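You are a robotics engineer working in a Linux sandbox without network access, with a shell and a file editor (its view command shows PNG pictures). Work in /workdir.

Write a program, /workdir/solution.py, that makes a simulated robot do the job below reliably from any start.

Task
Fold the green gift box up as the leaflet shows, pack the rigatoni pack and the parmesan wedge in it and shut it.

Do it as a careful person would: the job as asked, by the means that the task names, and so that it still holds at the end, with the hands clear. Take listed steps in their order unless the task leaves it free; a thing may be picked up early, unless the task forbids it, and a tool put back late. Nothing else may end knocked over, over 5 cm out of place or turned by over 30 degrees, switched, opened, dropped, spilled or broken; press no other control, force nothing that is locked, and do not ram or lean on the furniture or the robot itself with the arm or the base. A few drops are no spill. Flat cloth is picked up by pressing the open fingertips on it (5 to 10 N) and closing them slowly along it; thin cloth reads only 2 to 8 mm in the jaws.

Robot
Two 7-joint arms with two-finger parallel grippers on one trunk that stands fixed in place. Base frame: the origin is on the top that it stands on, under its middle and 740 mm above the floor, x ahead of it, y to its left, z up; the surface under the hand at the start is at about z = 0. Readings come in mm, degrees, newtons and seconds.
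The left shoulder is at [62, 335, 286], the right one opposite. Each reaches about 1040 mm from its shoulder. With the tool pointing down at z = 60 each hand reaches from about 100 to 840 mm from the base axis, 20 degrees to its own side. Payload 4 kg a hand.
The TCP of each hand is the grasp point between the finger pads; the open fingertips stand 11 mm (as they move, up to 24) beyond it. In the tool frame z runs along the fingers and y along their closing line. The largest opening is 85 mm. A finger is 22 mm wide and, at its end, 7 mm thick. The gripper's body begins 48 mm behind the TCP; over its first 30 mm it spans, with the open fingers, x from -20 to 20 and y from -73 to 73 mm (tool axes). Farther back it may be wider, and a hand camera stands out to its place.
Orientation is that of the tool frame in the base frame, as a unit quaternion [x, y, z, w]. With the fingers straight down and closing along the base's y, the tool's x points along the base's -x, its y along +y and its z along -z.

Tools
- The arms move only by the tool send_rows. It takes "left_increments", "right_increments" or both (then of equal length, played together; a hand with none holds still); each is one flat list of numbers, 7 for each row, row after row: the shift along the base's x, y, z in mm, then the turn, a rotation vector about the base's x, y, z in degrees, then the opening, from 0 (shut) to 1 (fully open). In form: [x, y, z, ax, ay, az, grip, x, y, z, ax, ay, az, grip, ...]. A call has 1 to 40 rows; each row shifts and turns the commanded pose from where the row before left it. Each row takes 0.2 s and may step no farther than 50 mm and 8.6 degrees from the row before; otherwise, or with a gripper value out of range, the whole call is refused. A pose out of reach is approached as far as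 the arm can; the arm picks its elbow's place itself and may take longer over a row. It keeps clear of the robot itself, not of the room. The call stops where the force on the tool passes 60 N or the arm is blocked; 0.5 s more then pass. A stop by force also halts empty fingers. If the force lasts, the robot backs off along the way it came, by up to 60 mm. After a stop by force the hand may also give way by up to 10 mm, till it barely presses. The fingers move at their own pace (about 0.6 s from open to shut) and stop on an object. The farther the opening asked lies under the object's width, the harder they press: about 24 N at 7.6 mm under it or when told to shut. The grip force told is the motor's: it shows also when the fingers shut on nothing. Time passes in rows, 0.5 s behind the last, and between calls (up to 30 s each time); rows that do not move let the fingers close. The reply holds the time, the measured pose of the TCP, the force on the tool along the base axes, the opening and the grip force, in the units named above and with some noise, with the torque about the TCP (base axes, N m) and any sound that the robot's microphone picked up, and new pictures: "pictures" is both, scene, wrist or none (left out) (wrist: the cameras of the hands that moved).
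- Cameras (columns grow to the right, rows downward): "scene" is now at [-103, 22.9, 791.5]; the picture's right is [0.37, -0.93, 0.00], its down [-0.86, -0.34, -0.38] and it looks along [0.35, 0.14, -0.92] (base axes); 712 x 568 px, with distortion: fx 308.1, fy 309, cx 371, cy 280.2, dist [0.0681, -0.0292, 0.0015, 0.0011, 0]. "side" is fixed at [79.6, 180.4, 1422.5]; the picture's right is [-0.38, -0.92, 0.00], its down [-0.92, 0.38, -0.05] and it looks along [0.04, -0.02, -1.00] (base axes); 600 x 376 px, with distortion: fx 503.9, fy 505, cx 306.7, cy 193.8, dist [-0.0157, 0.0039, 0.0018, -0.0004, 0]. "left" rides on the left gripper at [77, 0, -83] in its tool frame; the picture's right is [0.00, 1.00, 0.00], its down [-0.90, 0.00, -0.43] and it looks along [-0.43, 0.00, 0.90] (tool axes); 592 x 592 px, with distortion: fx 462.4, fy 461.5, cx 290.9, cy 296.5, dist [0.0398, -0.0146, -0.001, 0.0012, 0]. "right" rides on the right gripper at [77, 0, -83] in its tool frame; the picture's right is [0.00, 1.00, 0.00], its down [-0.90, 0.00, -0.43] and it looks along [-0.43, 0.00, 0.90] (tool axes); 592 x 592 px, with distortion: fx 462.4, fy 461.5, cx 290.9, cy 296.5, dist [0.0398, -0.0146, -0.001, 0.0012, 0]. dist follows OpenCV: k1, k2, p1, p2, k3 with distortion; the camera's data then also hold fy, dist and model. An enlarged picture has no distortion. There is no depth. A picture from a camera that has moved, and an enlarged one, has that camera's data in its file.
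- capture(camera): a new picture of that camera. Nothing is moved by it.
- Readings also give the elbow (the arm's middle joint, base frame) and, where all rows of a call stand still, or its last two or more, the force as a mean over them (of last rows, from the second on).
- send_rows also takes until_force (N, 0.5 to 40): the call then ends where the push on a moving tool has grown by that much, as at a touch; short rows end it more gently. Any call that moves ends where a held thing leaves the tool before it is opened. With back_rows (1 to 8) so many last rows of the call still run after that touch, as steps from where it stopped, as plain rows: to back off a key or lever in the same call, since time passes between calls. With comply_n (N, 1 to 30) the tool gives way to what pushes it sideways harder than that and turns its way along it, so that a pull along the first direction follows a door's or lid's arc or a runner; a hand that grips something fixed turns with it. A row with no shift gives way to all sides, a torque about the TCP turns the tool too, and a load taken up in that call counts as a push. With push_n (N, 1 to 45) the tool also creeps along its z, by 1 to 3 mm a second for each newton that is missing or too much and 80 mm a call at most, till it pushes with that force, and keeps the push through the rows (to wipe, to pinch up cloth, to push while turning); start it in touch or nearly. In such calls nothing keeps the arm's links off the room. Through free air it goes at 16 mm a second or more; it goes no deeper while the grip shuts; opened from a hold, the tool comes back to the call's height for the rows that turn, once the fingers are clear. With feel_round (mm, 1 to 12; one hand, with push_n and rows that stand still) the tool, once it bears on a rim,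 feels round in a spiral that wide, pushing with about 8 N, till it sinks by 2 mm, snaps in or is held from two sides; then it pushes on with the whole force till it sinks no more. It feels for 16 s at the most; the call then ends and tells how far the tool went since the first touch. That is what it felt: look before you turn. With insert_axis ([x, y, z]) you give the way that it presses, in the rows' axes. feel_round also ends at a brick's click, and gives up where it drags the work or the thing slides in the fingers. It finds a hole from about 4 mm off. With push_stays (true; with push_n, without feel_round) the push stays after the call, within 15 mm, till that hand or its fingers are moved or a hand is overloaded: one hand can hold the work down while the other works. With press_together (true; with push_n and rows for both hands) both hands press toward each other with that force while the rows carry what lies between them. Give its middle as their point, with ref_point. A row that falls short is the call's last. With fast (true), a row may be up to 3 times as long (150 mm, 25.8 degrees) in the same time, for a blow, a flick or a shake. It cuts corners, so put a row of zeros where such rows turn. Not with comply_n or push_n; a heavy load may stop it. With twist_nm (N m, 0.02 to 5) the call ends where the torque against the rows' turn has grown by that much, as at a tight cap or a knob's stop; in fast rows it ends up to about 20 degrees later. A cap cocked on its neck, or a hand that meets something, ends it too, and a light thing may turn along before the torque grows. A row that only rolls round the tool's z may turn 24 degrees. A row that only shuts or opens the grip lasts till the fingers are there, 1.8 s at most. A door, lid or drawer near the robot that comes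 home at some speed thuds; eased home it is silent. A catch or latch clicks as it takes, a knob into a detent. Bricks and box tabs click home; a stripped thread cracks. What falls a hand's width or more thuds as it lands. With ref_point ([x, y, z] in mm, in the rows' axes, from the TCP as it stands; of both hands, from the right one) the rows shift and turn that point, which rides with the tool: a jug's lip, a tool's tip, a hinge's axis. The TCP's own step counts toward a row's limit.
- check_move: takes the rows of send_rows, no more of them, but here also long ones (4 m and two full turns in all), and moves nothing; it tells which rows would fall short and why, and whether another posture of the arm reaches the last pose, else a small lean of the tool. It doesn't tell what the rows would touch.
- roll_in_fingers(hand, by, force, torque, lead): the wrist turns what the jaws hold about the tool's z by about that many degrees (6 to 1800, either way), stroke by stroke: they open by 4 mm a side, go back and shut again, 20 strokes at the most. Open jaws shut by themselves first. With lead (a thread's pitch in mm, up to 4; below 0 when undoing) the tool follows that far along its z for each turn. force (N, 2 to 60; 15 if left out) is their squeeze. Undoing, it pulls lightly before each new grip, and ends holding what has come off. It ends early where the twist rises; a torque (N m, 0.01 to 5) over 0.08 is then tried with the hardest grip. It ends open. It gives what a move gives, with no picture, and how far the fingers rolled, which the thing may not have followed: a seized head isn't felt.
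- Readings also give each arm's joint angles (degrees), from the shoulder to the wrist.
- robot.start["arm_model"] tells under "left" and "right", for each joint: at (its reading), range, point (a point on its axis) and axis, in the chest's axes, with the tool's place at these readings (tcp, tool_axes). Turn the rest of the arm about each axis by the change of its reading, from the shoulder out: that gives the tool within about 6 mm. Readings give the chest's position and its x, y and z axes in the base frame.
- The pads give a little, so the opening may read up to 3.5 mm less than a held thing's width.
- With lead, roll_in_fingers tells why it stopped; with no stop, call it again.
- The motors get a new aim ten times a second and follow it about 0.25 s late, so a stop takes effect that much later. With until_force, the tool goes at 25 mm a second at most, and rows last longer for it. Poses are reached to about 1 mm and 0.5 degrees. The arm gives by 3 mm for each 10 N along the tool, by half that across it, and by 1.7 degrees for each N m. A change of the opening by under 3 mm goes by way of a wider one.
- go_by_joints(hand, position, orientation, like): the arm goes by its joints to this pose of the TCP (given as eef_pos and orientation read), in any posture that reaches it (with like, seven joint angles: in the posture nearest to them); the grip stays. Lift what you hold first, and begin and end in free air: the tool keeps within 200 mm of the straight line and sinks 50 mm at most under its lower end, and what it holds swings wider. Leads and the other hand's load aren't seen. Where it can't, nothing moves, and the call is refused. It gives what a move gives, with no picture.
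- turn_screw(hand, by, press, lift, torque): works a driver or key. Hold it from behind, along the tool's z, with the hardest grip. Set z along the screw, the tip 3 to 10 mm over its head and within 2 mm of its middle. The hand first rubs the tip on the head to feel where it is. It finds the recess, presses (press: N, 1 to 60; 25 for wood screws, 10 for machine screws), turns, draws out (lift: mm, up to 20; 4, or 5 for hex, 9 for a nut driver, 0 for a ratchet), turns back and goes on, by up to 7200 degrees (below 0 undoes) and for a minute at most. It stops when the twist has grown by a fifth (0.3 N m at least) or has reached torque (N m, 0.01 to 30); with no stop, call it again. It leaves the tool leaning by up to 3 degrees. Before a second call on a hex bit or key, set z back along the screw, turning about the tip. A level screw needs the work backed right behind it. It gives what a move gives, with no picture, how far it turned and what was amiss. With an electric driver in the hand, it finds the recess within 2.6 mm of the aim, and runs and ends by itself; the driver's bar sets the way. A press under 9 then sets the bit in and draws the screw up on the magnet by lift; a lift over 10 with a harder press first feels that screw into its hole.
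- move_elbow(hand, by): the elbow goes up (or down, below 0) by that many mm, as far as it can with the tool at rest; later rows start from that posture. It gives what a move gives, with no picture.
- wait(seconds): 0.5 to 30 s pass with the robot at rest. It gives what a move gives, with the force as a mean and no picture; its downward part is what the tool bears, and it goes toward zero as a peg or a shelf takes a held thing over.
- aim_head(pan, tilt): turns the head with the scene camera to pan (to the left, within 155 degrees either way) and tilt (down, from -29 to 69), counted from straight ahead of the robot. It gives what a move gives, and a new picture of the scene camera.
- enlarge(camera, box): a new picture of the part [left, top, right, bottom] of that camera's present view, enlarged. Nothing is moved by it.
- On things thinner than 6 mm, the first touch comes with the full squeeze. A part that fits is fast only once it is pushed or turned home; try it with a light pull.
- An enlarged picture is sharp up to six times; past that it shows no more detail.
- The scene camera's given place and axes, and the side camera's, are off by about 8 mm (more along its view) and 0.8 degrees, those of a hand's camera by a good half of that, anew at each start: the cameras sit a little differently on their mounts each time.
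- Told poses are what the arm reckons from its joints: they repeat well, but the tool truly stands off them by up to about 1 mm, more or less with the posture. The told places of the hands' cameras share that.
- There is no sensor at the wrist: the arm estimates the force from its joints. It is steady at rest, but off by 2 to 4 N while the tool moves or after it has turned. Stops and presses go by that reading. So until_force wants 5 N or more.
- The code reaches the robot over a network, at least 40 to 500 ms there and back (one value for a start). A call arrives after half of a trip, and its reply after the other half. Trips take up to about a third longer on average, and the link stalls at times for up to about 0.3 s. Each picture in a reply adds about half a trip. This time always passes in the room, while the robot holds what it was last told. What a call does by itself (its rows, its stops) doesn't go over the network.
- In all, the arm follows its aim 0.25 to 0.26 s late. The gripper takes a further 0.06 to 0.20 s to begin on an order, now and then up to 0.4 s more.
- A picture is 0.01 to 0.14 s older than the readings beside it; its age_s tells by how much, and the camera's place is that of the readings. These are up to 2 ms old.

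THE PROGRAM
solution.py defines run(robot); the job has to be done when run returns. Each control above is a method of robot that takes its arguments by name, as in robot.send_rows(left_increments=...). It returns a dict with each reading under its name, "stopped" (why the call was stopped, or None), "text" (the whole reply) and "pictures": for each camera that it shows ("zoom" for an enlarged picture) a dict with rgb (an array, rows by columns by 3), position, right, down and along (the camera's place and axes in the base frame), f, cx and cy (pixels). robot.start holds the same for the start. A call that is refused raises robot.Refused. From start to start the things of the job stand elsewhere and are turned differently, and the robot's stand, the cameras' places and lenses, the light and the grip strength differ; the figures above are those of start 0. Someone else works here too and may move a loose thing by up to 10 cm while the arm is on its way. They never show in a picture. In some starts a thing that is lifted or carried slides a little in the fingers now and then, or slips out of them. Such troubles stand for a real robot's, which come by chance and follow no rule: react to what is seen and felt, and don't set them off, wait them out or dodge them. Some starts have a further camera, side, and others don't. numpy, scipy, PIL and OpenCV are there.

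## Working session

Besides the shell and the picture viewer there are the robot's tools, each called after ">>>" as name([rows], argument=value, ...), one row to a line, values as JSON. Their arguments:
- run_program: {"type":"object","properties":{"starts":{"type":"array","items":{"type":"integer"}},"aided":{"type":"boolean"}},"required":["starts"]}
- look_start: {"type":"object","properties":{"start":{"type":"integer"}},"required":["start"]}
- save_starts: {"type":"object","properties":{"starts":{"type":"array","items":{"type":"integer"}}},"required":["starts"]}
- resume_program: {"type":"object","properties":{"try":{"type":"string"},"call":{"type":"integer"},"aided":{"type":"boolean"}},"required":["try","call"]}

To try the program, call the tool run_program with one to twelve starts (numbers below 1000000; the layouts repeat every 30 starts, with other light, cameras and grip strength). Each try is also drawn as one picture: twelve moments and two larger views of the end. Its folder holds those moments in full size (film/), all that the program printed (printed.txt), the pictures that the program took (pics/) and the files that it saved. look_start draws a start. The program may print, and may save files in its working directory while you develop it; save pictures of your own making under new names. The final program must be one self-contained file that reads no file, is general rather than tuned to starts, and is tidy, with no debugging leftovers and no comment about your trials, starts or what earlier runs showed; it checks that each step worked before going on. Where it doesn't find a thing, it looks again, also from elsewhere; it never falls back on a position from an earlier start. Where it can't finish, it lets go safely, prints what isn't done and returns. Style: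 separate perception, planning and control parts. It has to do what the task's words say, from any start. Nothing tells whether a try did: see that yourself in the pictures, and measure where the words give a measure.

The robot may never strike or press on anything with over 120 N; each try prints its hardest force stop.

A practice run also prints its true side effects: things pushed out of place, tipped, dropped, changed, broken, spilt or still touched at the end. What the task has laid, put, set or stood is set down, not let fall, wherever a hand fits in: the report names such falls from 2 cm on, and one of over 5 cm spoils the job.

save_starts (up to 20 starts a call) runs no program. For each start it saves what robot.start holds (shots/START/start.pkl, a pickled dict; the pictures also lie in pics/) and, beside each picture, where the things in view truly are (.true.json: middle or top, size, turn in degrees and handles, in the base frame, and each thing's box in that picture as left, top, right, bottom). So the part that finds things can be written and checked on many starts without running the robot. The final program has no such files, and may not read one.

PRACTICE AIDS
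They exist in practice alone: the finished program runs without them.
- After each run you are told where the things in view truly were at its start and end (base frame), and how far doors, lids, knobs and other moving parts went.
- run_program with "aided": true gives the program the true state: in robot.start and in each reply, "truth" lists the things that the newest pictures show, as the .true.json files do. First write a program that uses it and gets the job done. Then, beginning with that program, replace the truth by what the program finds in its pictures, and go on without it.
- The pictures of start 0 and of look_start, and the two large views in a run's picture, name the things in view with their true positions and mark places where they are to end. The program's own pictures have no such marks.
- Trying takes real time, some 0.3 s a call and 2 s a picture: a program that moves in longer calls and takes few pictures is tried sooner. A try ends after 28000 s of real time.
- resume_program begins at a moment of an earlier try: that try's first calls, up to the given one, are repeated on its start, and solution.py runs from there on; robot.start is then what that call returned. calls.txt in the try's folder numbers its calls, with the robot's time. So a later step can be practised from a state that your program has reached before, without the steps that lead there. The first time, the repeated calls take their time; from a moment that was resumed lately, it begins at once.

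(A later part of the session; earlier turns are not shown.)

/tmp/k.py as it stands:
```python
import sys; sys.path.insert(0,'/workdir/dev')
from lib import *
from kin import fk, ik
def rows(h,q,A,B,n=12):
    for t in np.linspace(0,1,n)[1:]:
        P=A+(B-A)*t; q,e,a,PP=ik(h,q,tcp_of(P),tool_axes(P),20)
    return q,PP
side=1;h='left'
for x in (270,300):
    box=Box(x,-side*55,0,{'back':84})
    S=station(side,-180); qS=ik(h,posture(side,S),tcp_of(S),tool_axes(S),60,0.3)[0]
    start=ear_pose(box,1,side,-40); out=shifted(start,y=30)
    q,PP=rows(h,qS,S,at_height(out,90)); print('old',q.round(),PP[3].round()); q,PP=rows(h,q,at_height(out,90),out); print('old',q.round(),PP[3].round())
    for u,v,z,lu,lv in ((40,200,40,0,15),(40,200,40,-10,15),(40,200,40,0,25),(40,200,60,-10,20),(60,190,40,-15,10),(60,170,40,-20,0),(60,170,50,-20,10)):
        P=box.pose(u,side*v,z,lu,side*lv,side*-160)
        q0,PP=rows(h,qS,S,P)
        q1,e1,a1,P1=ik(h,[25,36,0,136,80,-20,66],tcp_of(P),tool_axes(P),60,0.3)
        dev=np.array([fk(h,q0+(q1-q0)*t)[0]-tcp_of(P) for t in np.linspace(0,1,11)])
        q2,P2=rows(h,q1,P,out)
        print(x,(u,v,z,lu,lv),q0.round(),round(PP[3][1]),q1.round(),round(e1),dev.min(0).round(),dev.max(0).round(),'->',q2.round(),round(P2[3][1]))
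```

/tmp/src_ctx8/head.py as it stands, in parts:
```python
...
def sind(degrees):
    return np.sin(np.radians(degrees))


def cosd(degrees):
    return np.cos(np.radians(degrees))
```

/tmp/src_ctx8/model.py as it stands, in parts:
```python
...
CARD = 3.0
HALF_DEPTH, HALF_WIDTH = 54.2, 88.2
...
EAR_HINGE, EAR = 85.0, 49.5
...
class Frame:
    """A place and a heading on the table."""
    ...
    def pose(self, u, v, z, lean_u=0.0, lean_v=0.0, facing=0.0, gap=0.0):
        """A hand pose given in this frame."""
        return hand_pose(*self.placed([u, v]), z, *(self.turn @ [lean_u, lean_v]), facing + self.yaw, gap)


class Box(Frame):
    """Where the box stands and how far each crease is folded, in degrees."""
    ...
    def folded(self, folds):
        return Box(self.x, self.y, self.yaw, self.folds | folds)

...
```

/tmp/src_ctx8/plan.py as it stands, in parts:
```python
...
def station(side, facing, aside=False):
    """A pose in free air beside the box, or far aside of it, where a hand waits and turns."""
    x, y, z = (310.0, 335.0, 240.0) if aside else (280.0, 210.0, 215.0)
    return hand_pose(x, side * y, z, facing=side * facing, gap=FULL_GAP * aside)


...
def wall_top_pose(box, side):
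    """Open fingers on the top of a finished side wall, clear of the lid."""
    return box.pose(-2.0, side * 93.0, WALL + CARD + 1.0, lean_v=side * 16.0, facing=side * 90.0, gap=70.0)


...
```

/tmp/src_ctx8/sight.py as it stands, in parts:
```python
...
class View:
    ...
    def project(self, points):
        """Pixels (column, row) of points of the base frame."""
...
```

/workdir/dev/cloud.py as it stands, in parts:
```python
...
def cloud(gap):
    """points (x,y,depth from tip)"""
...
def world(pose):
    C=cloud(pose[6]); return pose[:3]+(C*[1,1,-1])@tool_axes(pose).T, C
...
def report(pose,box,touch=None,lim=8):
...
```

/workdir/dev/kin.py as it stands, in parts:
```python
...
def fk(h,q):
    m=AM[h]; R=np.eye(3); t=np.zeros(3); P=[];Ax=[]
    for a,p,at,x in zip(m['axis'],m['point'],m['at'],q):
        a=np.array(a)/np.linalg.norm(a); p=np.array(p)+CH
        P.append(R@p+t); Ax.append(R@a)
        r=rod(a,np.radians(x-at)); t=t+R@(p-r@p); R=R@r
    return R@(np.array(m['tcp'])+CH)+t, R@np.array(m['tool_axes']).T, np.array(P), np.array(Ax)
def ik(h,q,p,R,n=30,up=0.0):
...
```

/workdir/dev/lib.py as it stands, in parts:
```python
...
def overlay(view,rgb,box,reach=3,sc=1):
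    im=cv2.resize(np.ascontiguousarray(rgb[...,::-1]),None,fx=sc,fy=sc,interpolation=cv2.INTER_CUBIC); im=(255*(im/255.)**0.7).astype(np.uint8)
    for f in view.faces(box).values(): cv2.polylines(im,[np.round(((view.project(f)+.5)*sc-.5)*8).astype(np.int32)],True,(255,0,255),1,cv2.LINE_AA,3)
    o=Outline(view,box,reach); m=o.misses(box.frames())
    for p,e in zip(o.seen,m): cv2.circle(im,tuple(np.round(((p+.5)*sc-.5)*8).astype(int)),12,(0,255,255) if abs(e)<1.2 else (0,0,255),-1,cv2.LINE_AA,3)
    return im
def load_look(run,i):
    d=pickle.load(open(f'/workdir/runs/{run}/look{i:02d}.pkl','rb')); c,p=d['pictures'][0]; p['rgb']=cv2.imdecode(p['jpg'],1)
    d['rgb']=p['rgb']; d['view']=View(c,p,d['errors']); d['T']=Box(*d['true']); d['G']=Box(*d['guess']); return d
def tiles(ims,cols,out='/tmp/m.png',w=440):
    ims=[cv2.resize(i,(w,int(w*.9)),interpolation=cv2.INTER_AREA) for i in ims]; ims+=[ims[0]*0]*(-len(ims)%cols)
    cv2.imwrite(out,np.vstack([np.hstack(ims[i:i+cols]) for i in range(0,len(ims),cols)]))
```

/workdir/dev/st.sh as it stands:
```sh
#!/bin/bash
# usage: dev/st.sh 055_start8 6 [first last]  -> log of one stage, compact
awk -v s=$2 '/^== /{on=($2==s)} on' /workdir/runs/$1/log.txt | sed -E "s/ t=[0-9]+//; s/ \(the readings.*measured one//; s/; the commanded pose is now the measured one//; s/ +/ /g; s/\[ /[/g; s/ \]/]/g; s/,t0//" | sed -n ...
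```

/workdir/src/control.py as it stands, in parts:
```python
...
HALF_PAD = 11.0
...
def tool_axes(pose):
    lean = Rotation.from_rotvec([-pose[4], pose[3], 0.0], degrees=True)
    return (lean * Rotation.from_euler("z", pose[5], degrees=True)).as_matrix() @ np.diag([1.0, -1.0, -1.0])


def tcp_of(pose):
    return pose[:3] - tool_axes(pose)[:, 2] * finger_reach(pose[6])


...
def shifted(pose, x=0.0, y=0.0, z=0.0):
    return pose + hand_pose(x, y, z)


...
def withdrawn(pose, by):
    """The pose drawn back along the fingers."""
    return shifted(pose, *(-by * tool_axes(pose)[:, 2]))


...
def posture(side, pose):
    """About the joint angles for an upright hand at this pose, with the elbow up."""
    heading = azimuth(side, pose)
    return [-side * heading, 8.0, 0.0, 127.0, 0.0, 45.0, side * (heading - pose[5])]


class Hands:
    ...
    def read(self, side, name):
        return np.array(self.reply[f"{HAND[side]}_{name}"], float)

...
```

View /tmp/m.png

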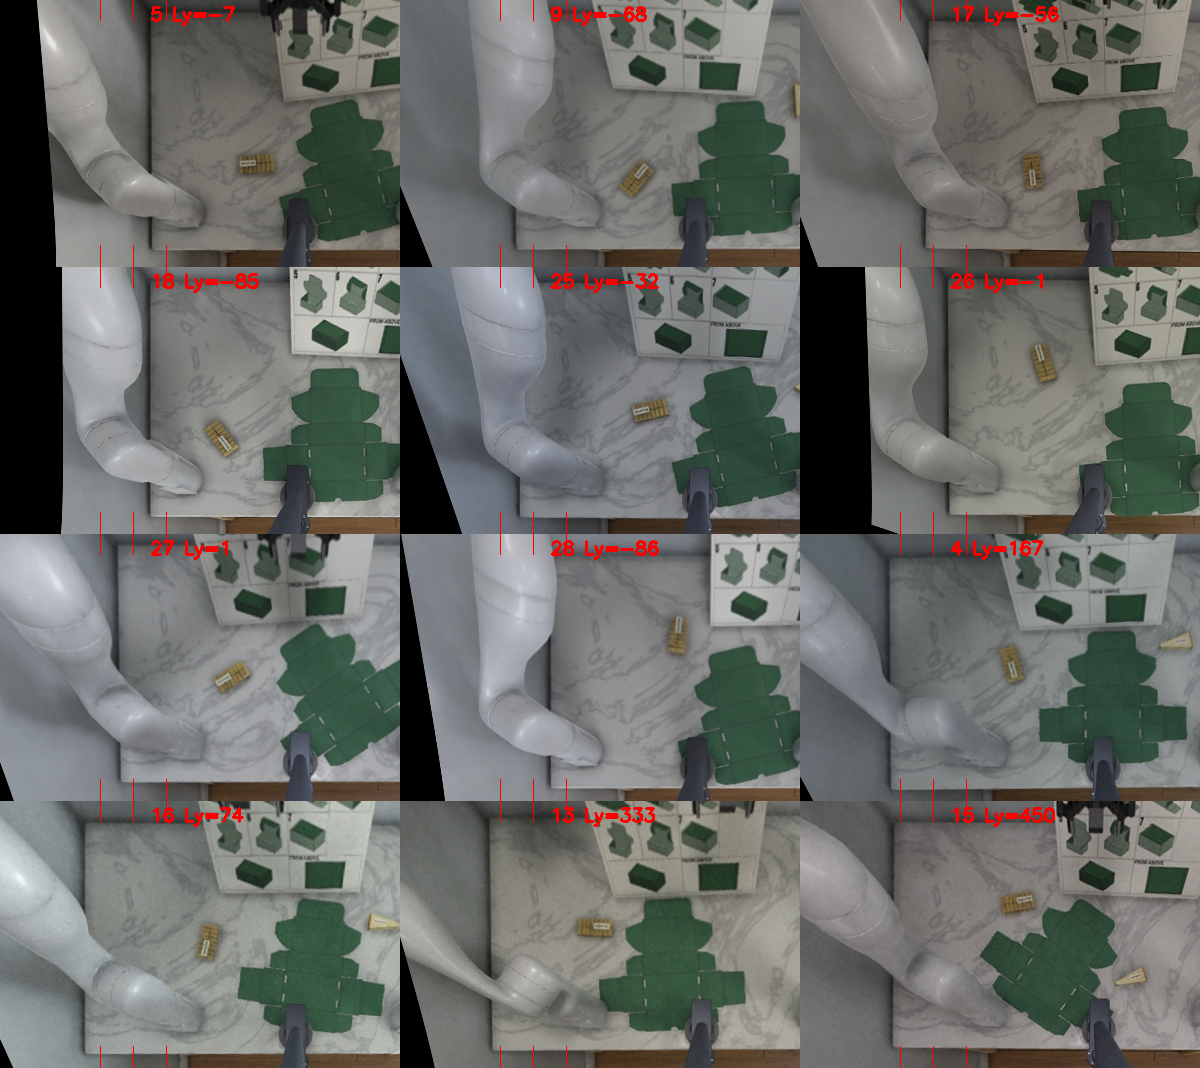

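```bash
cd /workdir; cat > /tmp/k3.py <<'E'
exec(open('/tmp/k.py').read().split('side=1')[0])
import cloud
from cloud import report
side=1;h='left'
def ear2(TAB,box,wall,side,angle,radius=36.0):
    z, lean_u, lean_v, facing = (np.interp(angle, TAB[:, 0], column) for column in TAB.T[1:])
    along, outward = np.array([-wall * sind(angle), cosd(angle)]), np.array([wall * cosd(angle), sind(angle)])
    hinge = np.array([wall * (HALF_DEPTH + z * cosd(box.folds["back" if wall > 0 else "front"])), EAR_HINGE])
    u, v = hinge + radius * along + (CARD / 2 + np.abs(outward @ Frame(0,0,facing).turn) @ [HALF_PAD, 11.0]) * outward
    return box.pose(u, side * v, z, lean_u, side * lean_v, side * facing)
T1=np.array([(-45,20,0,36,90),(30,20,0,36,90),(110,20,0,32,90)],float)
T2=np.array([(20,26,-9,8,-175),(60,27,-7,9,-178),(90,28,-5,9,-180),(120,22,-10,9,-180),(155,11,-15,6,-180)],float)
def trace(q0,q1): return ' '.join('(%.0f %.0f %.0f)'%tuple((lambda f:f[0]+f[1][:,2]*23.7)(fk(h,q0+(q1-q0)*t))) for t in np.linspace(0,1,7))
for x,B,L in ((270,84,-20),(300,87,-14)):
    box=Box(x,-side*55,0,{'back':B,'lid':L,'tuck':5,'front':83,'left front ear':87,'left back ear':-15,'right back ear':-15})
    S=station(side,90); q=ik(h,posture(side,S),tcp_of(S),tool_axes(S),60,0.3)[0]
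    start=ear2(T1,box,1,side,-45); out=shifted(start,y=45); A=shifted(out,x=-40,z=60)
    q1=ik(h,[0,40,0,135,-70,30,-40],tcp_of(A),tool_axes(A),60,0.3)[0]; print(q.round(),q1.round(),trace(q,q1)); q=q1
    for a,Bp in [(-15,out),(-15,start)]+[(a,ear2(T1,box,1,side,a)) for a in (-16,0,16,32,48,64,80,96,110,80,45)]+[(55,A)]:
        q,PP=rows(h,q,A,Bp,6); A=Bp; print(a,Bp[:6].round(),q.round(),round(PP[3][1]),round(PP[5][1]),report(Bp,box.folded({'left back ear':a}),'left back ear',10))
    S=station(side,-180); q=ik(h,posture(side,S),tcp_of(S),tool_axes(S),60,0.3)[0]; A=S; start=ear2(T2,box,1,side,25)
    for a,Bp in [(50,withdrawn(start,80)),(50,withdrawn(start,30)),(50,start)]+[(a,ear2(T2,box,1,side,a)) for a in (48,64,96,128,152,100,62)]+[(87,withdrawn(ear2(T2,box,1,side,62),85)),(87,station(side,-180))]:
        q,PP=rows(h,q,A,Bp,6); A=Bp; print(a,Bp[:6].round(),q.round(),round(PP[3][1]),report(Bp,box.folded({'left back ear':a}),'left back ear',10))
E
python3 /tmp/k3.py | sed -E 's/\. / /g; s/\.\]/]/g; s/ +/ /g'
```

```text
[ 28 -3 0 123 0 60 -118] [ 10 28 -0 139 -82 36 -21] (280 210 215) (255 165 186) (246 123 168) (253 91 152) (273 72 135) (300 71 111) (324 88 80)
-15 [364 88 20 0 36 90] [ 8 41 0 133 -91 36 -9] 294 284 
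-15 [364 43 20 0 36 90] [ 15 42 -3 132 -97 33 -11] 265 239 pen -1.7 at uv(100,133) depth 40 link 1; left wing -1@102
-16 [351 60 20 0 36 90] [ 13 41 -2 135 -98 34 -7] 273 256 pen 8.0 at uv(100,134) depth 32 link 7;
0 [339 66 20 0 36 90] [ 13 41 -1 137 -101 35 -3] 274 262 pen 6.5 at uv(103,129) depth 30 link 8;
16 [331 69 20 0 36 90] [ 13 41 -1 139 -103 36 -1] 273 265 pen 2.7 at uv(84,121) depth 7 link 10;
32 [321 69 20 0 36 90] [ 14 41 -0 140 -105 36 2] 270 265 pen 0.5 at uv(83,125) depth 7 link 12;
48 [311 67 20 0 35 90] [ 16 40 -0 142 -109 36 4] 261 258 pen -1.5 at uv(82,129) depth 7 link 14;
64 [301 60 20 0 34 90] [ 18 40 -0 143 -112 35 5] 250 248 pen -3.3 at uv(81,133) depth 7 link 17;
80 [293 50 20 0 34 90] [ 22 39 -1 143 -116 34 5] 236 234 pen -2.5 at uv(75,126) depth 0 link 18; left wing 8@89
96 [289 40 20 0 33 90] [ 25 39 -1 143 -118 33 3] 225 220 pen -2.2 at uv(76,116) depth 0 link 15; left wing 3@88
110 [287 32 20 0 32 90] [ 26 38 -2 142 -120 31 2] 219 209 pen -3.2 at uv(75,118) depth 0 link 13; left front ear 10@7 left wing -1@88
80 [293 50 20 0 34 90] [ 22 39 -1 143 -116 34 5] 236 234 pen -2.5 at uv(75,126) depth 0 link 18; left wing 8@89
45 [313 68 20 0 35 90] [ 15 40 -0 142 -108 36 3] 264 260 pen -1.1 at uv(82,128) depth 7 link 14;
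55 [324 88 80 0 36 90] [ 8 28 -2 139 -82 35 -22] 307 284 
50 [ 314 81 104 -9 8 -175] [ 41 16 -5 131 5 22 126] 260 
50 [ 321 73 55 -9 8 -175] [ 43 24 -2 132 6 12 124] 217 pen -14.1 at uv(106,123) depth 0 link 34; left wing 9@39
50 [ 326 69 26 -9 8 -175] [ 44 30 -1 133 7 6 124] 189 pen -8.2 at uv(109,118) depth 32 link 6; left wing 2@48
48 [ 312 67 27 -8 9 -177] [ 43 29 -3 134 7 6 125] 193 pen 3.5 at uv(104,126) depth 27 link 8;
64 [ 302 60 27 -7 9 -178] [ 44 29 -4 134 7 6 125] 193 pen 2.6 at uv(84,126) depth 7 link 9;
96 [ 290 40 27 -6 9 -180] [ 48 30 -4 132 6 8 123] 180 pen 1.9 at uv(87,113) depth 7 link 6;
128 [ 287 21 19 -11 8 -180] [ 64 31 9 132 5 3 117] 134 pen 0.1 at uv(80,123) depth 7 link 5; left front ear 1@39
152 [ 294 6 12 -15 6 -180] [ 75 35 17 130 4 4 114] 99 pen -1.6 at uv(73,129) depth 7 link 5; floor 5@0 left front ear 4@52
100 [ 289 38 26 -7 9 -180] [ 50 30 -2 132 6 7 122] 175 pen 1.8 at uv(86,114) depth 7 link 5;
62 [ 303 61 27 -7 9 -178] [ 44 29 -4 134 7 6 125] 193 pen 2.6 at uv(84,125) depth 7 link 9;
87 [ 293 75 110 -7 9 -178] [ 38 14 -10 131 4 24 128] 272 
87 [ 280 210 215 0 0 -180] [ 21 -3 -7 123 -0 60 152] 343 
[ 28 -3 0 123 0 60 -118] [ 9 30 -0 134 -76 37 -27] (280 210 215) (262 167 188) (259 127 169) (271 96 153) (294 77 134) (324 74 111) (353 88 80)
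-15 [393 88 20 0 36 90] [ 7 42 -1 128 -84 35 -17] 300 284 
-15 [393 43 20 0 36 90] [ 13 42 -3 126 -89 32 -20] 273 239 pen -3.0 at uv(99,133) depth 40 link 0; left wing 1@102
-16 [380 60 20 0 36 90] [ 11 42 -3 130 -90 33 -15] 283 256 pen 6.8 at uv(99,135) depth 32 link 6;
0 [368 66 20 0 36 90] [ 10 41 -3 132 -93 33 -11] 286 262 pen 5.0 at uv(103,129) depth 30 link 8;
16 [360 69 20 0 36 90] [ 10 41 -3 133 -95 33 -9] 286 265 pen 2.2 at uv(84,121) depth 7 link 10;
32 [350 69 20 0 36 90] [ 11 41 -3 135 -97 34 -6] 285 265 pen 0.1 at uv(84,125) depth 7 link 13;
48 [340 67 20 0 35 90] [ 12 40 -3 137 -101 33 -4] 278 258 pen -1.8 at uv(83,129) depth 7 link 16;
64 [330 60 20 0 34 90] [ 15 40 -3 138 -104 32 -3] 268 248 pen -3.5 at uv(83,132) depth 7 link 18;
80 [322 50 20 0 34 90] [ 17 39 -3 138 -108 31 -3] 255 234 pen -2.5 at uv(77,126) depth 0 link 19; left wing 8@85
96 [318 40 20 0 33 90] [ 20 39 -4 138 -110 29 -4] 245 220 pen -2.2 at uv(77,116) depth 0 link 15; left wing -1@98
110 [316 32 20 0 32 90] [ 22 39 -5 138 -111 28 -5] 238 209 pen -3.2 at uv(77,118) depth 0 link 13; left front ear 9@7 left wing -1@102
80 [322 50 20 0 34 90] [ 17 39 -3 138 -108 31 -3] 255 234 pen -2.5 at uv(77,126) depth 0 link 19; left wing 8@85
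45 [342 68 20 0 35 90] [ 12 41 -3 136 -100 33 -5] 280 260 pen -1.4 at uv(83,128) depth 7 link 15;
55 [353 88 80 0 36 90] [ 7 30 -2 134 -76 36 -28] 309 284 
50 [ 342 81 104 -9 8 -175] [ 38 18 -4 127 2 23 132] 256 
50 [ 350 73 55 -9 8 -175] [ 39 26 -2 129 3 14 132] 219 pen -14.9 at uv(107,122) depth 0 link 35; left wing 2@39
50 [ 355 69 26 -9 8 -175] [ 40 31 -2 129 3 8 131] 196 pen -9.2 at uv(110,117) depth 32 link 7; left wing -1@62
48 [ 340 67 27 -8 9 -177] [ 39 30 -4 130 3 8 132] 200 pen 2.7 at uv(105,125) depth 27 link 8; left wing 9@52
64 [ 330 60 27 -7 9 -178] [ 39 30 -5 130 3 9 132] 199 pen 2.6 at uv(86,126) depth 7 link 9;
96 [ 318 40 27 -6 9 -180] [ 43 31 -4 128 2 10 131] 186 pen 2.0 at uv(88,113) depth 7 link 6;
128 [ 316 21 19 -11 8 -180] [ 59 32 7 129 2 5 125] 140 pen 0.4 at uv(82,122) depth 7 link 5; left front ear 0@39
152 [ 323 6 12 -15 6 -180] [ 69 35 15 127 1 5 121] 103 pen -1.3 at uv(75,129) depth 7 link 4; floor 5@0 left front ear 3@52
100 [ 318 38 26 -7 9 -180] [ 45 31 -3 129 3 9 130] 181 pen 1.8 at uv(88,114) depth 7 link 6;
62 [ 332 61 27 -7 9 -178] [ 39 30 -5 130 3 9 132] 200 pen 2.6 at uv(86,125) depth 7 link 9;
87 [ 321 75 110 -7 9 -178] [ 35 16 -8 128 1 25 134] 267 
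87 [ 280 210 215 0 0 -180] [ 23 -3 -5 123 -0 60 152] 343 
```

```bash
cd /workdir && for s in 14 21 20; do echo "#### $s"; W=200 dev/st.sh 055_start$s 17 | grep -v "RIM\|^==" | head -48 | sed -E 's/\|l e=[^|]*\|r/|r/'; done
```

```text
#### 14
 LID 29 call 362 B 88/91 L -8/-13 T 1/7
 LOOK 30 call 364 true 293.0 0.0 0.6 err -1.5 -0.2 -0.4 share 0.90
 LOOK 31 call 372 true 300.0 -0.6 0.0 err -0.7 -0.1 -0.5 share 0.94 L -8/-13
wall top |l e=[1.3 -0.4 13.6] F=[-2 2 32] w=72.8 q=[20 25 -13 135 -36 15 -87] | 299.9,-0.6,-0.2 L-14 T7
 LOOK 32 call 378 true 299.9 -0.6 -0.2 err -0.7 -0.4 -0.3 share 0.94
upright |r e=[2.3 -0.5 5.1] F=[2 1 12] w=2.7 q=[39 18 -3 106 -4 52 51] | 300.2,-0.9,-0.4 L-4 T3
crease (-22, -25) |r e=[-0.9 -0.3 -0.2] F=[-5 1 2] w=3.2 | 300.2,-0.9,-0.3 L-26 T50
crease (-46, -55) |r e=[0.6 -0.5 2.9] F=[-2 -2 7] w=3.6 | 300.2,-0.9,-0.3 B87 L-45 T103
creased |r e=[0.2 -0.4 -0.3] F=[-2 1 1] w=64.4 q=[145 36 104 131 -26 28 60] | 300.0,-1.2,-0.6 L-18 T52
 ! 387 send_rows stopped in row 3 (left hand): the held thing left the tool
 LID 33 call 391 B 85/87 L -16/-18 T 50/52
 LOOK 34 call 393 true 300.0 -1.0 -0.6 err -0.6 -0.3 -0.3 share 0.89
wall top |l e=[1. 0.8 13.1] F=[-3 9 35] w=72.1 q=[20 25 -12 136 -42 15 -80] | 300.0,-1.2,-0.6 rS80
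 LOOK 35 call 398 true 300.0 -1.2 -0.6 err -0.8 -0.5 -0.3 share 0.92
hook start |r e=[0.3 -0.2 -0.2] F=[2 2 2] w=85.2 | 300.0,-1.2,-0.6 lEb91
hook (10, 26) |r e=[-0.3 -0.3 0.4] F=[5 2 -1] w=85.2 | 300.1,-1.4,-0.6 L16
hook (25, 28) |r e=[0.4 -0.1 0.9] F=[6 0 2] w=85.2 | 300.1,-1.4,-0.6 B90 L26 T46
hook (40, 36) |r e=[0.4 -0.2 0.4] F=[7 2 4] w=85.2 | 300.0,-1.4,-0.6 B91 L38
narrow |r e=[0.3 0.4 0.4] F=[2 2 5] w=58.5 | 300.0,-1.4,-0.6 
corner (43, 52, 18, 42) |r e=[0.3 0. 1.] F=[3 2 3] w=56.8 | 300.1,-1.6,-0.6 L41 T53
corner (45, 72, 22, 40) |r e=[0.1 -0.1 0.7] F=[0 2 2] w=52.9 | 300.1,-1.6,-0.6 L43 T72
corner (48, 92, 30, 38) |r e=[-0.3 -0.1 0.4] F=[-2 1 4] w=47.9 | 300.0,-2.0,-1.0 L47 T91
corner (52, 112, 40, 36) |r e=[-0.7 -0.1 1.2] F=[-3 1 5] w=45.6 | 300.0,-2.0,-1.0 L51 T109
corner (60, 112, 42, 34) |r e=[0.6 0.1 1.5] F=[-2 0 9] w=44.0 | 300.0,-2.0,-1.0 L57 T113
corner (69, 108, 44, 31) |r e=[-0.7 0.2 2.1] F=[-2 0 7] w=48.8 | 300.0,-2.0,-1.0 L65 T105
over (70, 4, 44, 50) |r e=[-0.3 -0.3 2.9] F=[1 2 1] w=63.9 | 300.0,-2.0,-1.0 L67
over (70, 18, 44, 44) |r e=[-0.2 -0.1 1.1] F=[0 2 3] w=44.0 | 300.0,-2.0,-1.0 
press 82 |r e=[-0.4 0.2 0.8] F=[0 2 5] w=29.6 | 300.0,-2.0,-1.0 L82 T96
press 88 |r e=[0.2 -0.1 0.4] F=[0 1 2] w=26.4 | 300.0,-2.0,-1.0 L89 T90
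press 90 |r e=[0.2 0.1 0.5] F=[-1 2 5] w=26.4 | 300.0,-2.0,-1.0 L93 T87
press 90 |r e=[0.9 0.2 3.1] F=[-1 0 10] w=26.4 | 300.0,-2.0,-1.0 
off |r e=[-0.2 0.2 0.6] F=[0 2 1] w=26.4 | 301.0,-2.0,-1.0 
 ! 419 send_rows stopped in row 3 (left hand): the held thing left the tool
 LID 36 call 423 B 88/90 L 125/93 T 75/87
 LOOK 37 call 425 true 301.0 -2.0 -0.6 err -0.7 -0.3 -0.4 share 0.81
 LOOK 38 call 427 true 301.0 -2.0 -0.6 err -0.7 -0.3 -0.4 share 0.78
later |r e=[0.4 -0.2 -0.7] F=[1 0 2] w=26.4 | 301.0,-2.0,-0.6 B90
DONE
#### 21
 LID 32 call 423 B 89/91 L -10/-13 T 7/7
 LOOK 33 call 425 true 300.6 -1.6 1.0 err 0.8 -1.2 -1.0 share 0.77
wall top |l e=[0.8 0.4 12.9] F=[-3 4 30] w=78.8 q=[22 26 -12 135 -39 14 -85] | 300.6,-1.6,0.9 L-13
 LOOK 34 call 430 true 300.6 -1.6 0.9 err 1.0 -1.4 -0.8 share 0.84
upright |r e=[1.6 -0.2 5.] F=[2 0 9] w=3.2 q=[38 18 -3 106 -5 52 52] | 300.8,-1.6,0.5 L-4 T3
crease (-22, -25) |r e=[-0.3 -0.2 -0.3] F=[-3 0 -1] w=3.2 | 300.9,-1.8,0.6 B90 L-26 T50 rS85
crease (-46, -55) |r e=[0.4 -0.1 3.1] F=[0 -1 4] w=4.0 | 301.1,-2.0,0.8 B85 L-41 T102
creased |r e=[-0.2 0.4 0.4] F=[0 1 0] w=64.0 q=[145 36 105 131 -27 28 63] | 300.9,-2.3,0.5 L-16 T50
 ! 439 send_rows stopped in row 3 (left hand): the held thing left the tool
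 LID 35 call 443 B 83/85 L -15/-16 T 50/50
 LOOK 36 call 445 true 301.0 -2.0 0.6 err 0.3 -1.3 -1.0 share 0.80
wall top |l e=[-0.4 -0.2 12.8] F=[-1 3 29] w=78.8 q=[20 26 -14 135 -38 13 -85] | 300.9,-2.3,0.5 
 LOOK 37 call 450 true 300.9 -2.3 0.5 err 0.5 -1.5 -0.8 share 0.83
hook start |r e=[0. 0. 0.9] F=[-2 2 -1] w=85.1 | 300.9,-2.3,0.5 
hook (10, 26) |r e=[0.8 -0.6 0.] F=[3 2 -1] w=85.1 | 301.0,-2.3,0.6 B87 L14 T46
hook (25, 28) |r e=[4.3 -1.3 3.1] F=[10 -2 4] w=85.7 | 299.9,-2.3,-0.3 B91 L18 T14
hook (40, 36) |r e=[0.4 -0.5 0.9] F=[0 0 2] w=85.7 | 299.9,-2.6,-0.2 L37 T17
narrow |r e=[0.4 -0.2 0.5] F=[0 1 2] w=58.0 | 299.9,-2.6,-0.2 
corner (43, 52, 18, 42) |r e=[-0.1 -0.2 0.7] F=[0 2 0] w=57.2 | 300.0,-2.8,-0.0 L41 T53
corner (45, 72, 22, 40) |r e=[-0.3 -0.4 1.6] F=[-1 0 2] w=54.0 | 300.0,-2.8,-0.0 T74
corner (48, 92, 30, 38) |r e=[-0.8 -0.4 0.9] F=[0 0 2] w=50.4 | 300.0,-3.0,0.0 L45 T94
 ! 459 send_rows stopped in row 3 (right hand): the held thing left the tool
corner (52, 112, 40, 36) |r e=[-0.7 -0.2 0.] F=[-3 -1 4] w=46.0 | 301.0,-3.0,0.0 L50 T112
corner (60, 112, 42, 34) |r e=[-0.3 -0.1 1.] F=[-3 1 5] w=46.7 | 301.0,-3.0,0.0 L56
corner (69, 108, 44, 31) |r e=[-0.5 0.1 0.9] F=[-2 0 5] w=50.0 | 301.0,-3.0,0.0 L65 T106
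over (70, 4, 44, 50) |r e=[2.8 0.4 0.5] F=[3 2 2] w=51.7 | 301.0,-3.0,0.0 T105
over (70, 18, 44, 44) |r e=[1.3 0.2 3.5] F=[-3 -1 11] w=47.7 | 301.0,-3.0,0.0 
press 82 |r e=[2.1 0.5 10.] F=[-6 -2 20] w=47.7 | 301.0,-3.0,0.0 L78 T96
press 88 |r e=[-2.6 0.2 3.4] F=[-6 0 7] w=45.6 | 301.0,-3.0,0.0 L90 T88
press 90 |r e=[-2.8 0.3 6.3] F=[-9 0 14] w=45.2 | 302.0,-3.0,0.0 L92 T87
 ! 468 send_rows stopped in row 1 (right hand): the held thing left the tool
press 90 |r e=[1.8 0.7 2.9] F=[2 -2 10] w=26.8 | 302.0,-3.0,0.0 L98 T81
off |r e=[-0.9 0.2 -0.9] F=[0 0 0] w=25.6 | 302.0,-3.0,0.0 
 ! 473 send_rows stopped in row 3 (left hand): the held thing left the tool
 LID 38 call 477 B 83/85 L 126/98 T 75/81
 LOOK 39 call 479 true 301.6 -3.4 0.3 err 1.2 -0.7 -0.3 share 0.77
 LOOK 40 call 481 true 301.6 -3.4 0.3 err 1.2 -0.7 -0.3 share 0.79
later |r e=[-0.6 -0.2 0.1] F=[0 0 -1] w=25.6 | 301.6,-3.4,0.3 B85 rI96
DONE
#### 20
 LID 39 call 474 B 88/91 L -10/-13 T 7/7
 LOOK 40 call 476 true 284.0 -1.6 1.9 err -0.5 0.1 -0.1 share 0.85
wall top |l e=[0.5 0.6 12.8] F=[-5 4 32] w=73.3 q=[17 25 -22 139 -29 9 -99] | 284.1,-1.8,2.0 L-13 T7
 LOOK 41 call 482 true 284.1 -1.8 2.0 err -0.4 -0.1 -0.1 share 0.88
upright |r e=[2. 0.4 5.5] F=[2 -2 9] w=2.7 q=[38 17 -6 107 -4 51 51] | 284.1,-2.0,2.0 L-4 T3
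crease (-22, -25) |r e=[-0.4 0.6 0.] F=[-2 2 0] w=3.1 | 283.9,-2.0,2.0 L-27 T50
crease (-46, -55) |r e=[0.9 0.7 3.5] F=[0 -1 4] w=3.6 | 284.1,-2.0,2.0 B84 L-41 T102 lEb91 rS79
creased |r e=[0.3 0.3 0.8] F=[-1 -1 -1] w=64.5 q=[149 37 107 132 -28 29 64] | 284.2,-2.1,1.5 L-15 T51
 ! 491 send_rows stopped in row 3 (left hand): the held thing left the tool
 LID 42 call 496 B 82/84 L -13/-15 T 50/51
 LOOK 43 call 498 true 284.4 -2.0 1.6 err -1.3 -0.1 -0.4 share 0.85
wall top |l e=[0.6 -0. 12.9] F=[-3 0 31] w=73.5 q=[22 24 -15 138 -43 11 -84] | 284.2,-2.1,1.5 
 LOOK 44 call 504 true 284.2 -2.1 1.5 err -1.1 -0.5 -0.2 share 0.88
hook start |r e=[-0.3 -0.1 0.4] F=[2 -2 1] w=84.8 | 284.2,-2.1,1.5 
hook (10, 26) |r e=[0.4 -0. 0.1] F=[3 -1 -1] w=85.3 | 284.0,-2.4,1.4 B86 L16 T48
hook (25, 28) |r e=[1.8 -0.4 2.] F=[5 -3 3] w=85.3 | 284.1,-2.2,1.4 B91 L21 T28
hook (40, 36) |r e=[0. 0. 0.7] F=[2 -1 1] w=85.3 | 284.1,-2.4,1.4 L39 T42
narrow |r e=[0.1 -0.1 1.] F=[1 -3 4] w=58.0 | 284.1,-2.4,1.4 
corner (43, 52, 18, 42) |r e=[0.4 -0.2 1.2] F=[0 0 1] w=55.6 | 284.1,-2.5,1.5 L41 T54
corner (45, 72, 22, 40) |r e=[-0.1 -0.3 0.6] F=[0 0 2] w=52.7 | 284.0,-3.0,2.0 L43 T73
corner (48, 92, 30, 38) |r e=[0.1 0. 0.7] F=[0 0 2] w=51.2 | 284.0,-3.0,2.0 L46 T92
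corner (52, 112, 40, 36) |r e=[-1.5 0.1 0.8] F=[-2 0 3] w=43.7 | 284.0,-3.0,2.0 L52 T109
corner (60, 112, 42, 34) |r e=[-0.9 -0.1 1.5] F=[-3 0 2] w=46.0 | 284.0,-3.0,2.0 L58
corner (69, 108, 44, 31) |r e=[1.1 0.1 9.9] F=[4 -2 21] w=52.1 | 284.0,-3.0,2.0 T105
over (70, 4, 44, 50) |r e=[0.6 -1. 1.8] F=[-1 -1 4] w=50.8 | 284.0,-3.0,2.0 L67 T78
 ! 517 send_rows stopped in row 3 (right hand): the held thing left the tool
over (70, 18, 44, 44) |r e=[-0.4 -0.2 1.] F=[1 0 2] w=44.3 | 284.0,-3.0,2.0 L69 T60
press 82 |r e=[-0.4 0.5 0.8] F=[1 0 3] w=30.0 | 284.0,-3.0,1.0 L81 T54
press 88 |r e=[0.1 0.8 2.6] F=[-1 -1 10] w=26.5 | 284.0,-3.0,1.0 L86 T24
press 90 |r e=[-0.6 0.8 4.9] F=[-1 -2 14] w=26.9 | 284.0,-3.0,1.0 L88 T7
press 90 |r e=[0.2 0.7 6.] F=[-2 -2 17] w=26.9 | 284.0,-3.0,1.0 T-10
off |r e=[-0.6 -0.2 -0.3] F=[0 0 1] w=26.5 | 285.0,-3.0,1.0 L81 T-4
 ! 526 send_rows stopped in row 3 (left hand): the held thing left the tool
 LID 45 call 531 B 90/91 L 57/56 T -2/-4
 LOOK 46 call 533 true 285.0 -3.0 1.3 err -2.1 0.1 -0.0 share 0.69
TROUBLE the lid is not shut |r e=[0.5 0.3 -0.1] F=[1 0 1] w=26.5 q=[26 -3 -2 123 0 60 63] | 285.0,-3.0,1.3 F83 L56 lEb90
 LOOK 47 call 540 true 285.0 -3.0 1.3 err -0.8 0.3 0.1 share 0.81 L 117/56 T 90/-4
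 LID 48 call 544 B 90/91 L 57/56 T -3/-4
 LOOK 49 call 546 true 285.0 -3.0 1.3 err -1.9 0.1 0.1 share 0.64
wall top |l e=[0.5 -0. 12.6] F=[-3 2 30] w=73.9 q=[18 25 -20 138 -32 10 -96] | 284.9,-3.0,1.2 
 LOOK 50 call 552 true 284.9 -3.0 1.2 err -1.6 -0.6 -0.1 share 0.77
 ! 554 send_rows stopped in row 15 (left hand): the held thing left the tool
pushed back |r e=[0.1 0.3 0.1] F=[1 -1 4] w=30.4 q=[25 30 -16 97 12 47 124] | 317.6,-11.0,26.6 L-49 T8
 LID 51 call 562
TROUBLE the lid is not to be seen |r e=[-0.4 0.2 -0.2] F=[3 0 0] w=30.4 q=[3 -7 -1 127 0 60 167] | 327.0,-23.0,31.0 L-7 T2
 LOOK 52 call 571 true 326.8 -22.6 31.5 err -1.0 0.1 -0.1 share 0.82 L -6/-7 T 0/2
 ! 574 send_rows left hand out of reach, approached as far as the arm can: row 9 (row 9: joint 4 at its end (1 is at the shoulder); short by 8.0 mm and 5.0 degrees)
TROUBLE left hand out of reach, approached as far as the arm can: row 9 (row 9: joint 4 at its end (1 is at the shoulder); short by 8.0 mm and 5.0 degrees) |l e=[0. 0. 0.] F=[-2 -2 0] w=85.3 q=[0 -17 
```

```bash
cd /workdir && ls runs/055_start20/film runs/055_start21/film; ls runs/055_start20/pics | tail -30 | tr '\n' ' '; tail -42 runs/055_start20/calls.txt | cut -c1-100 | head -30
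```

```text
runs/055_start20/film:
00_0s.png
01_45s.png
02_78s.png
03_135s.png
04_197s.png
05_312s.png
06_457s.png
07_669s.png
08_785s.png
09_966s.png
10_1133s.png
11_1305s.png

runs/055_start21/film:
00_0s.png
01_30s.png
02_64s.png
03_116s.png
04_169s.png
05_244s.png
06_397s.png
07_554s.png
08_725s.png
09_830s.png
10_981s.png
11_1128s.png
526_zoom.json 526_zoom.png 533_zoom.json 533_zoom.png 547_left.json 547_left.png 549_zoom.json 549_zoom.png 555_zoom.json 555_zoom.png 583_left.json 583_left.png 585_zoom.json 585_zoom.png 593_zoom.json 593_zoom.png 597_left.json 597_left.png 599_zoom.json 599_zoom.png 605_zoom.json 605_zoom.png 616_left.json 616_left.png 623_zoom.json 623_zoom.png 624_scene.json 624_scene.png 625_zoom.json 625_zoom.png 534 1182.6 s send_rows
535 1183.3 s send_rows
536 1188.7 s go_by_joints
537 1189.5 s send_rows
538 1194.8 s go_by_joints
539 1196.4 s send_rows
540 1196.5 s enlarge
541 1199.4 s send_rows
542 1204.7 s go_by_joints
543 1206.4 s send_rows
544 1206.5 s capture
545 1210.5 s send_rows
546 1210.6 s enlarge
547 1211.8 s send_rows
548 1221.1 s go_by_joints
549 1222.4 s go_by_joints
550 1224.2 s send_rows
551 1226.4 s send_rows
552 1226.5 s enlarge
553 1229.0 s send_rows
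554 1235.0 s send_rows
555 1243.6 s send_rows
556 1259.2 s wait
557 1261.4 s send_rows
558 1262.6 s send_rows
559 1264.3 s send_rows
560 1265.2 s go_by_joints
561 1267.0 s send_rows
562 1267.0 s capture
563 1271.3 s send_rows
```

```bash
cd /workdir && cat > /tmp/v.py <<'E'
import sys; sys.path.insert(0,'/workdir/dev')
from lib import *
import cloud
ims=[]
for run,i in (('055_start20',44),('055_start21',37)):
    d=load_look(run,i); v=d['view']; T=d['T']
    im=overlay(v,d['rgb'],T,3,1)
    P=shifted(wall_top_pose(T,1),z=-3)
    W,C=cloud.world(P); 
    im2=im.copy()
    for p in v.project(W[C[:,2]>100]): cv2.circle(im2,tuple(int(x) for x in p),1,(0,0,255),-1)
    ims+=[im2]
tiles(ims,2,w=640)
E
python3 /tmp/v.py
```

```text
(no output)
```

View /tmp/m.png

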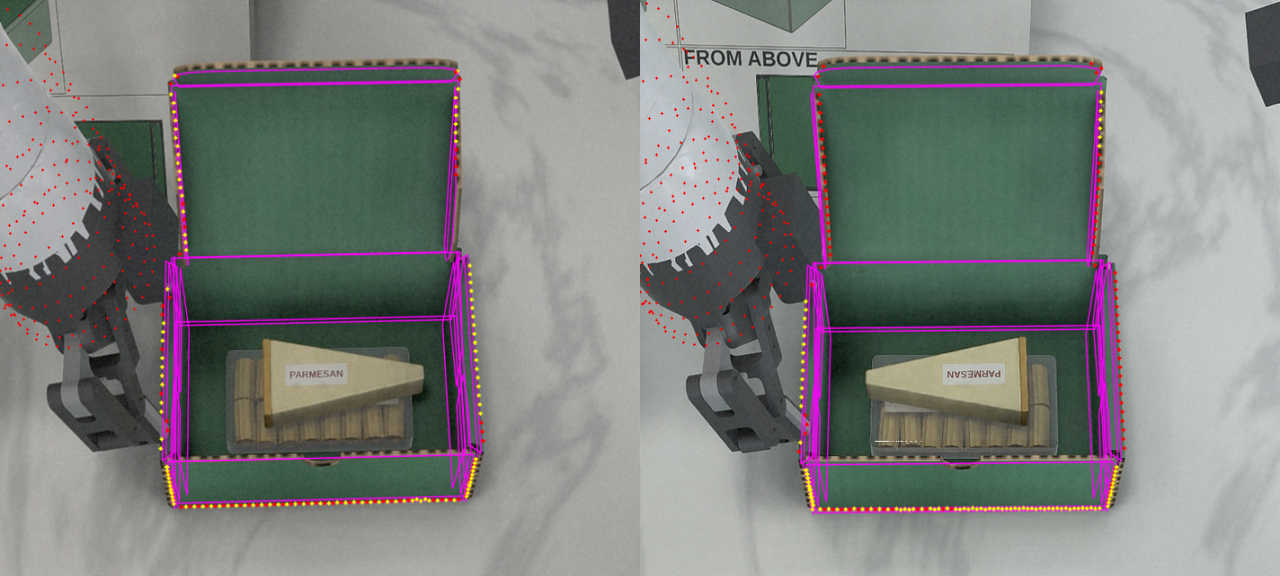

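```bash
cd /workdir && ls runs/055_start20 | grep -v "look\|state"; for st in 2 5 14; do W=210 dev/st.sh 055_start20 $st | grep -v "LOOK\|RIM" | sed -E 's/ q=\[[^]]*\]//g; s/\|l e=[^|]*\|r/|r/' | head -40; done
```

```text
calls.txt
film
film.png
log.txt
pics
printed.txt
solution.py
== 2 take the parmesan wedge out of the blank's way call 12
 FOOD parmesan wedge ('right', 'scene', 'left') [291.6 -33.6 -61.3] (array([-22.1, -2.3]), 1)
 FOOD parmesan wedge ['right'] [296.9 -37.9 -62.1] (array([-15.8, 0.3]), 0)
 FOOD parmesan wedge ['right'] [295.6 -36.2 -62.1] (array([-17.9, -0.]), 0)
grip parmesan wedge |r e=[0.6 -0.4 1.6] F=[1 0 0] w=38.0 | 34.9,166.0,27.1 
 ! 26 send_rows stopped in row 12 (right hand): the held thing left the tool
TROUBLE stopped in row 12 (right hand): the held thing left the tool |r e=[0. 0. 0.] F=[-1 -1 0] w=0.0 | 34.9,166.0,27.1 
 FOOD parmesan wedge ('right', 'scene', 'left') [287.3 -132.5 -46.2] (array([-24.9, -0.]), 2)
 FOOD parmesan wedge ['right'] [292.9 -138.4 -47.8] (array([-16.8, 0.2]), 0)
 FOOD parmesan wedge ['right'] [292. -137.4 -47.8] (array([-18.1, 0.1]), 0)
grip parmesan wedge |r e=[0.2 0. 1.2] F=[2 -1 -2] w=37.6 | 34.9,166.0,27.1 
 ! 44 send_rows stopped in row 3 (right hand): the held thing left the tool
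TROUBLE stopped in row 3 (right hand): the held thing left the tool |r e=[0. 0. 0.] F=[1 1 -1] w=0.0 | 34.9,166.0,27.1 
 FOOD parmesan wedge ('right', 'scene', 'left') [284.2 -130. -45.5] (array([-24.6, -0.]), 2)
 FOOD parmesan wedge ['right'] [290.2 -135.9 -47.1] (array([-16.2, 0.4]), 0)
 FOOD parmesan wedge ['right'] [289.1 -134.7 -47.5] (array([-17.9, 0.3]), 0)
grip parmesan wedge |r e=[0.5 1. 1.3] F=[0 1 1] w=38.0 | 34.9,166.0,27.1 
carried |r e=[0.9 1.1 1.2] F=[0 0 0] w=38.0 | 34.7,166.2,26.9 
 FOOD parmesan wedge ('right', 'scene', 'left') [273.5 -355.9 -19.9] (array([-13.5, 0.3]), 1)
== 5 put the parmesan wedge aside call 142
 FOOD parmesan wedge ('right', 'scene', 'left') [273.7 -357.5 -19.2] (array([-12.7, -1.1]), 2)
== 14 pack the parmesan wedge call 385
 FOOD parmesan wedge ('right', 'scene', 'left') [274.3 -357.1 -20.3] (array([-12.3, -0.5]), 1)
 FOOD parmesan wedge ['right'] [272.5 -356.2 -20.5] (array([-14.4, -0.4]), 0)
 FOOD parmesan wedge ['right'] [270.2 -355.7 -20.5] (array([-16.7, -0.7]), 1)
grip parmesan wedge |r e=[0.3 0.3 1.2] F=[0 -1 3] w=38.0 | 294.4,-2.0,2.3 
 ! 397 send_rows stopped in row 3 (right hand): the held thing left the tool
TROUBLE stopped in row 3 (right hand): the held thing left the tool |r e=[0. 0. 0.] F=[2 0 0] w=0.0 | 294.4,-2.0,2.3 
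 FOOD parmesan wedge ('right', 'scene', 'left') [269. -364.4 -21.4] (array([-12.9, -0.2]), 1)
 FOOD parmesan wedge ['right'] [266.7 -363.3 -22.1] (array([-15.4, -0.1]), 0)
 FOOD parmesan wedge ['right'] [265.3 -362.4 -22.3] (array([-17.1, 0.2]), 0)
grip parmesan wedge |r e=[0.3 -0. 1.6] F=[2 -1 3] w=37.6 | 294.4,-2.0,2.3 
carried |r e=[-0.4 0.1 0.5] F=[3 0 0] w=34.0 | 294.1,-2.1,2.4 
 ! 414 send_rows stopped in row 1 (right hand): the held thing left the tool
TROUBLE stopped in row 1 (right hand): the held thing left the tool |r e=[0. 0. 0.] F=[1 -2 0] w=0.0 | 294.1,-2.1,2.4 
 FOOD parmesan wedge ('right', 'scene', 'left') [301. -191.7 -85.1] (array([-13.4, -0.1]), 1)
 FOOD parmesan wedge ['right'] [301.1 -190.8 -86.1] (array([-14.2, 0.1]), 0)
 FOOD parmesan wedge ['right'] [300.6 -188.8 -86.2] (array([-16.2, -0.3]), 0)
grip parmesan wedge |r e=[0.2 0.1 2.] F=[1 -1 5] w=37.2 | 294.1,-2.1,2.4 
carried |r e=[0.5 0.5 2.1] F=[3 -1 1] w=37.2 | 294.1,-2.1,2.4 
in |r e=[-0.4 -0. 1.5] F=[0 0 -2] w=37.2 | 294.2,-2.0,2.2 
```

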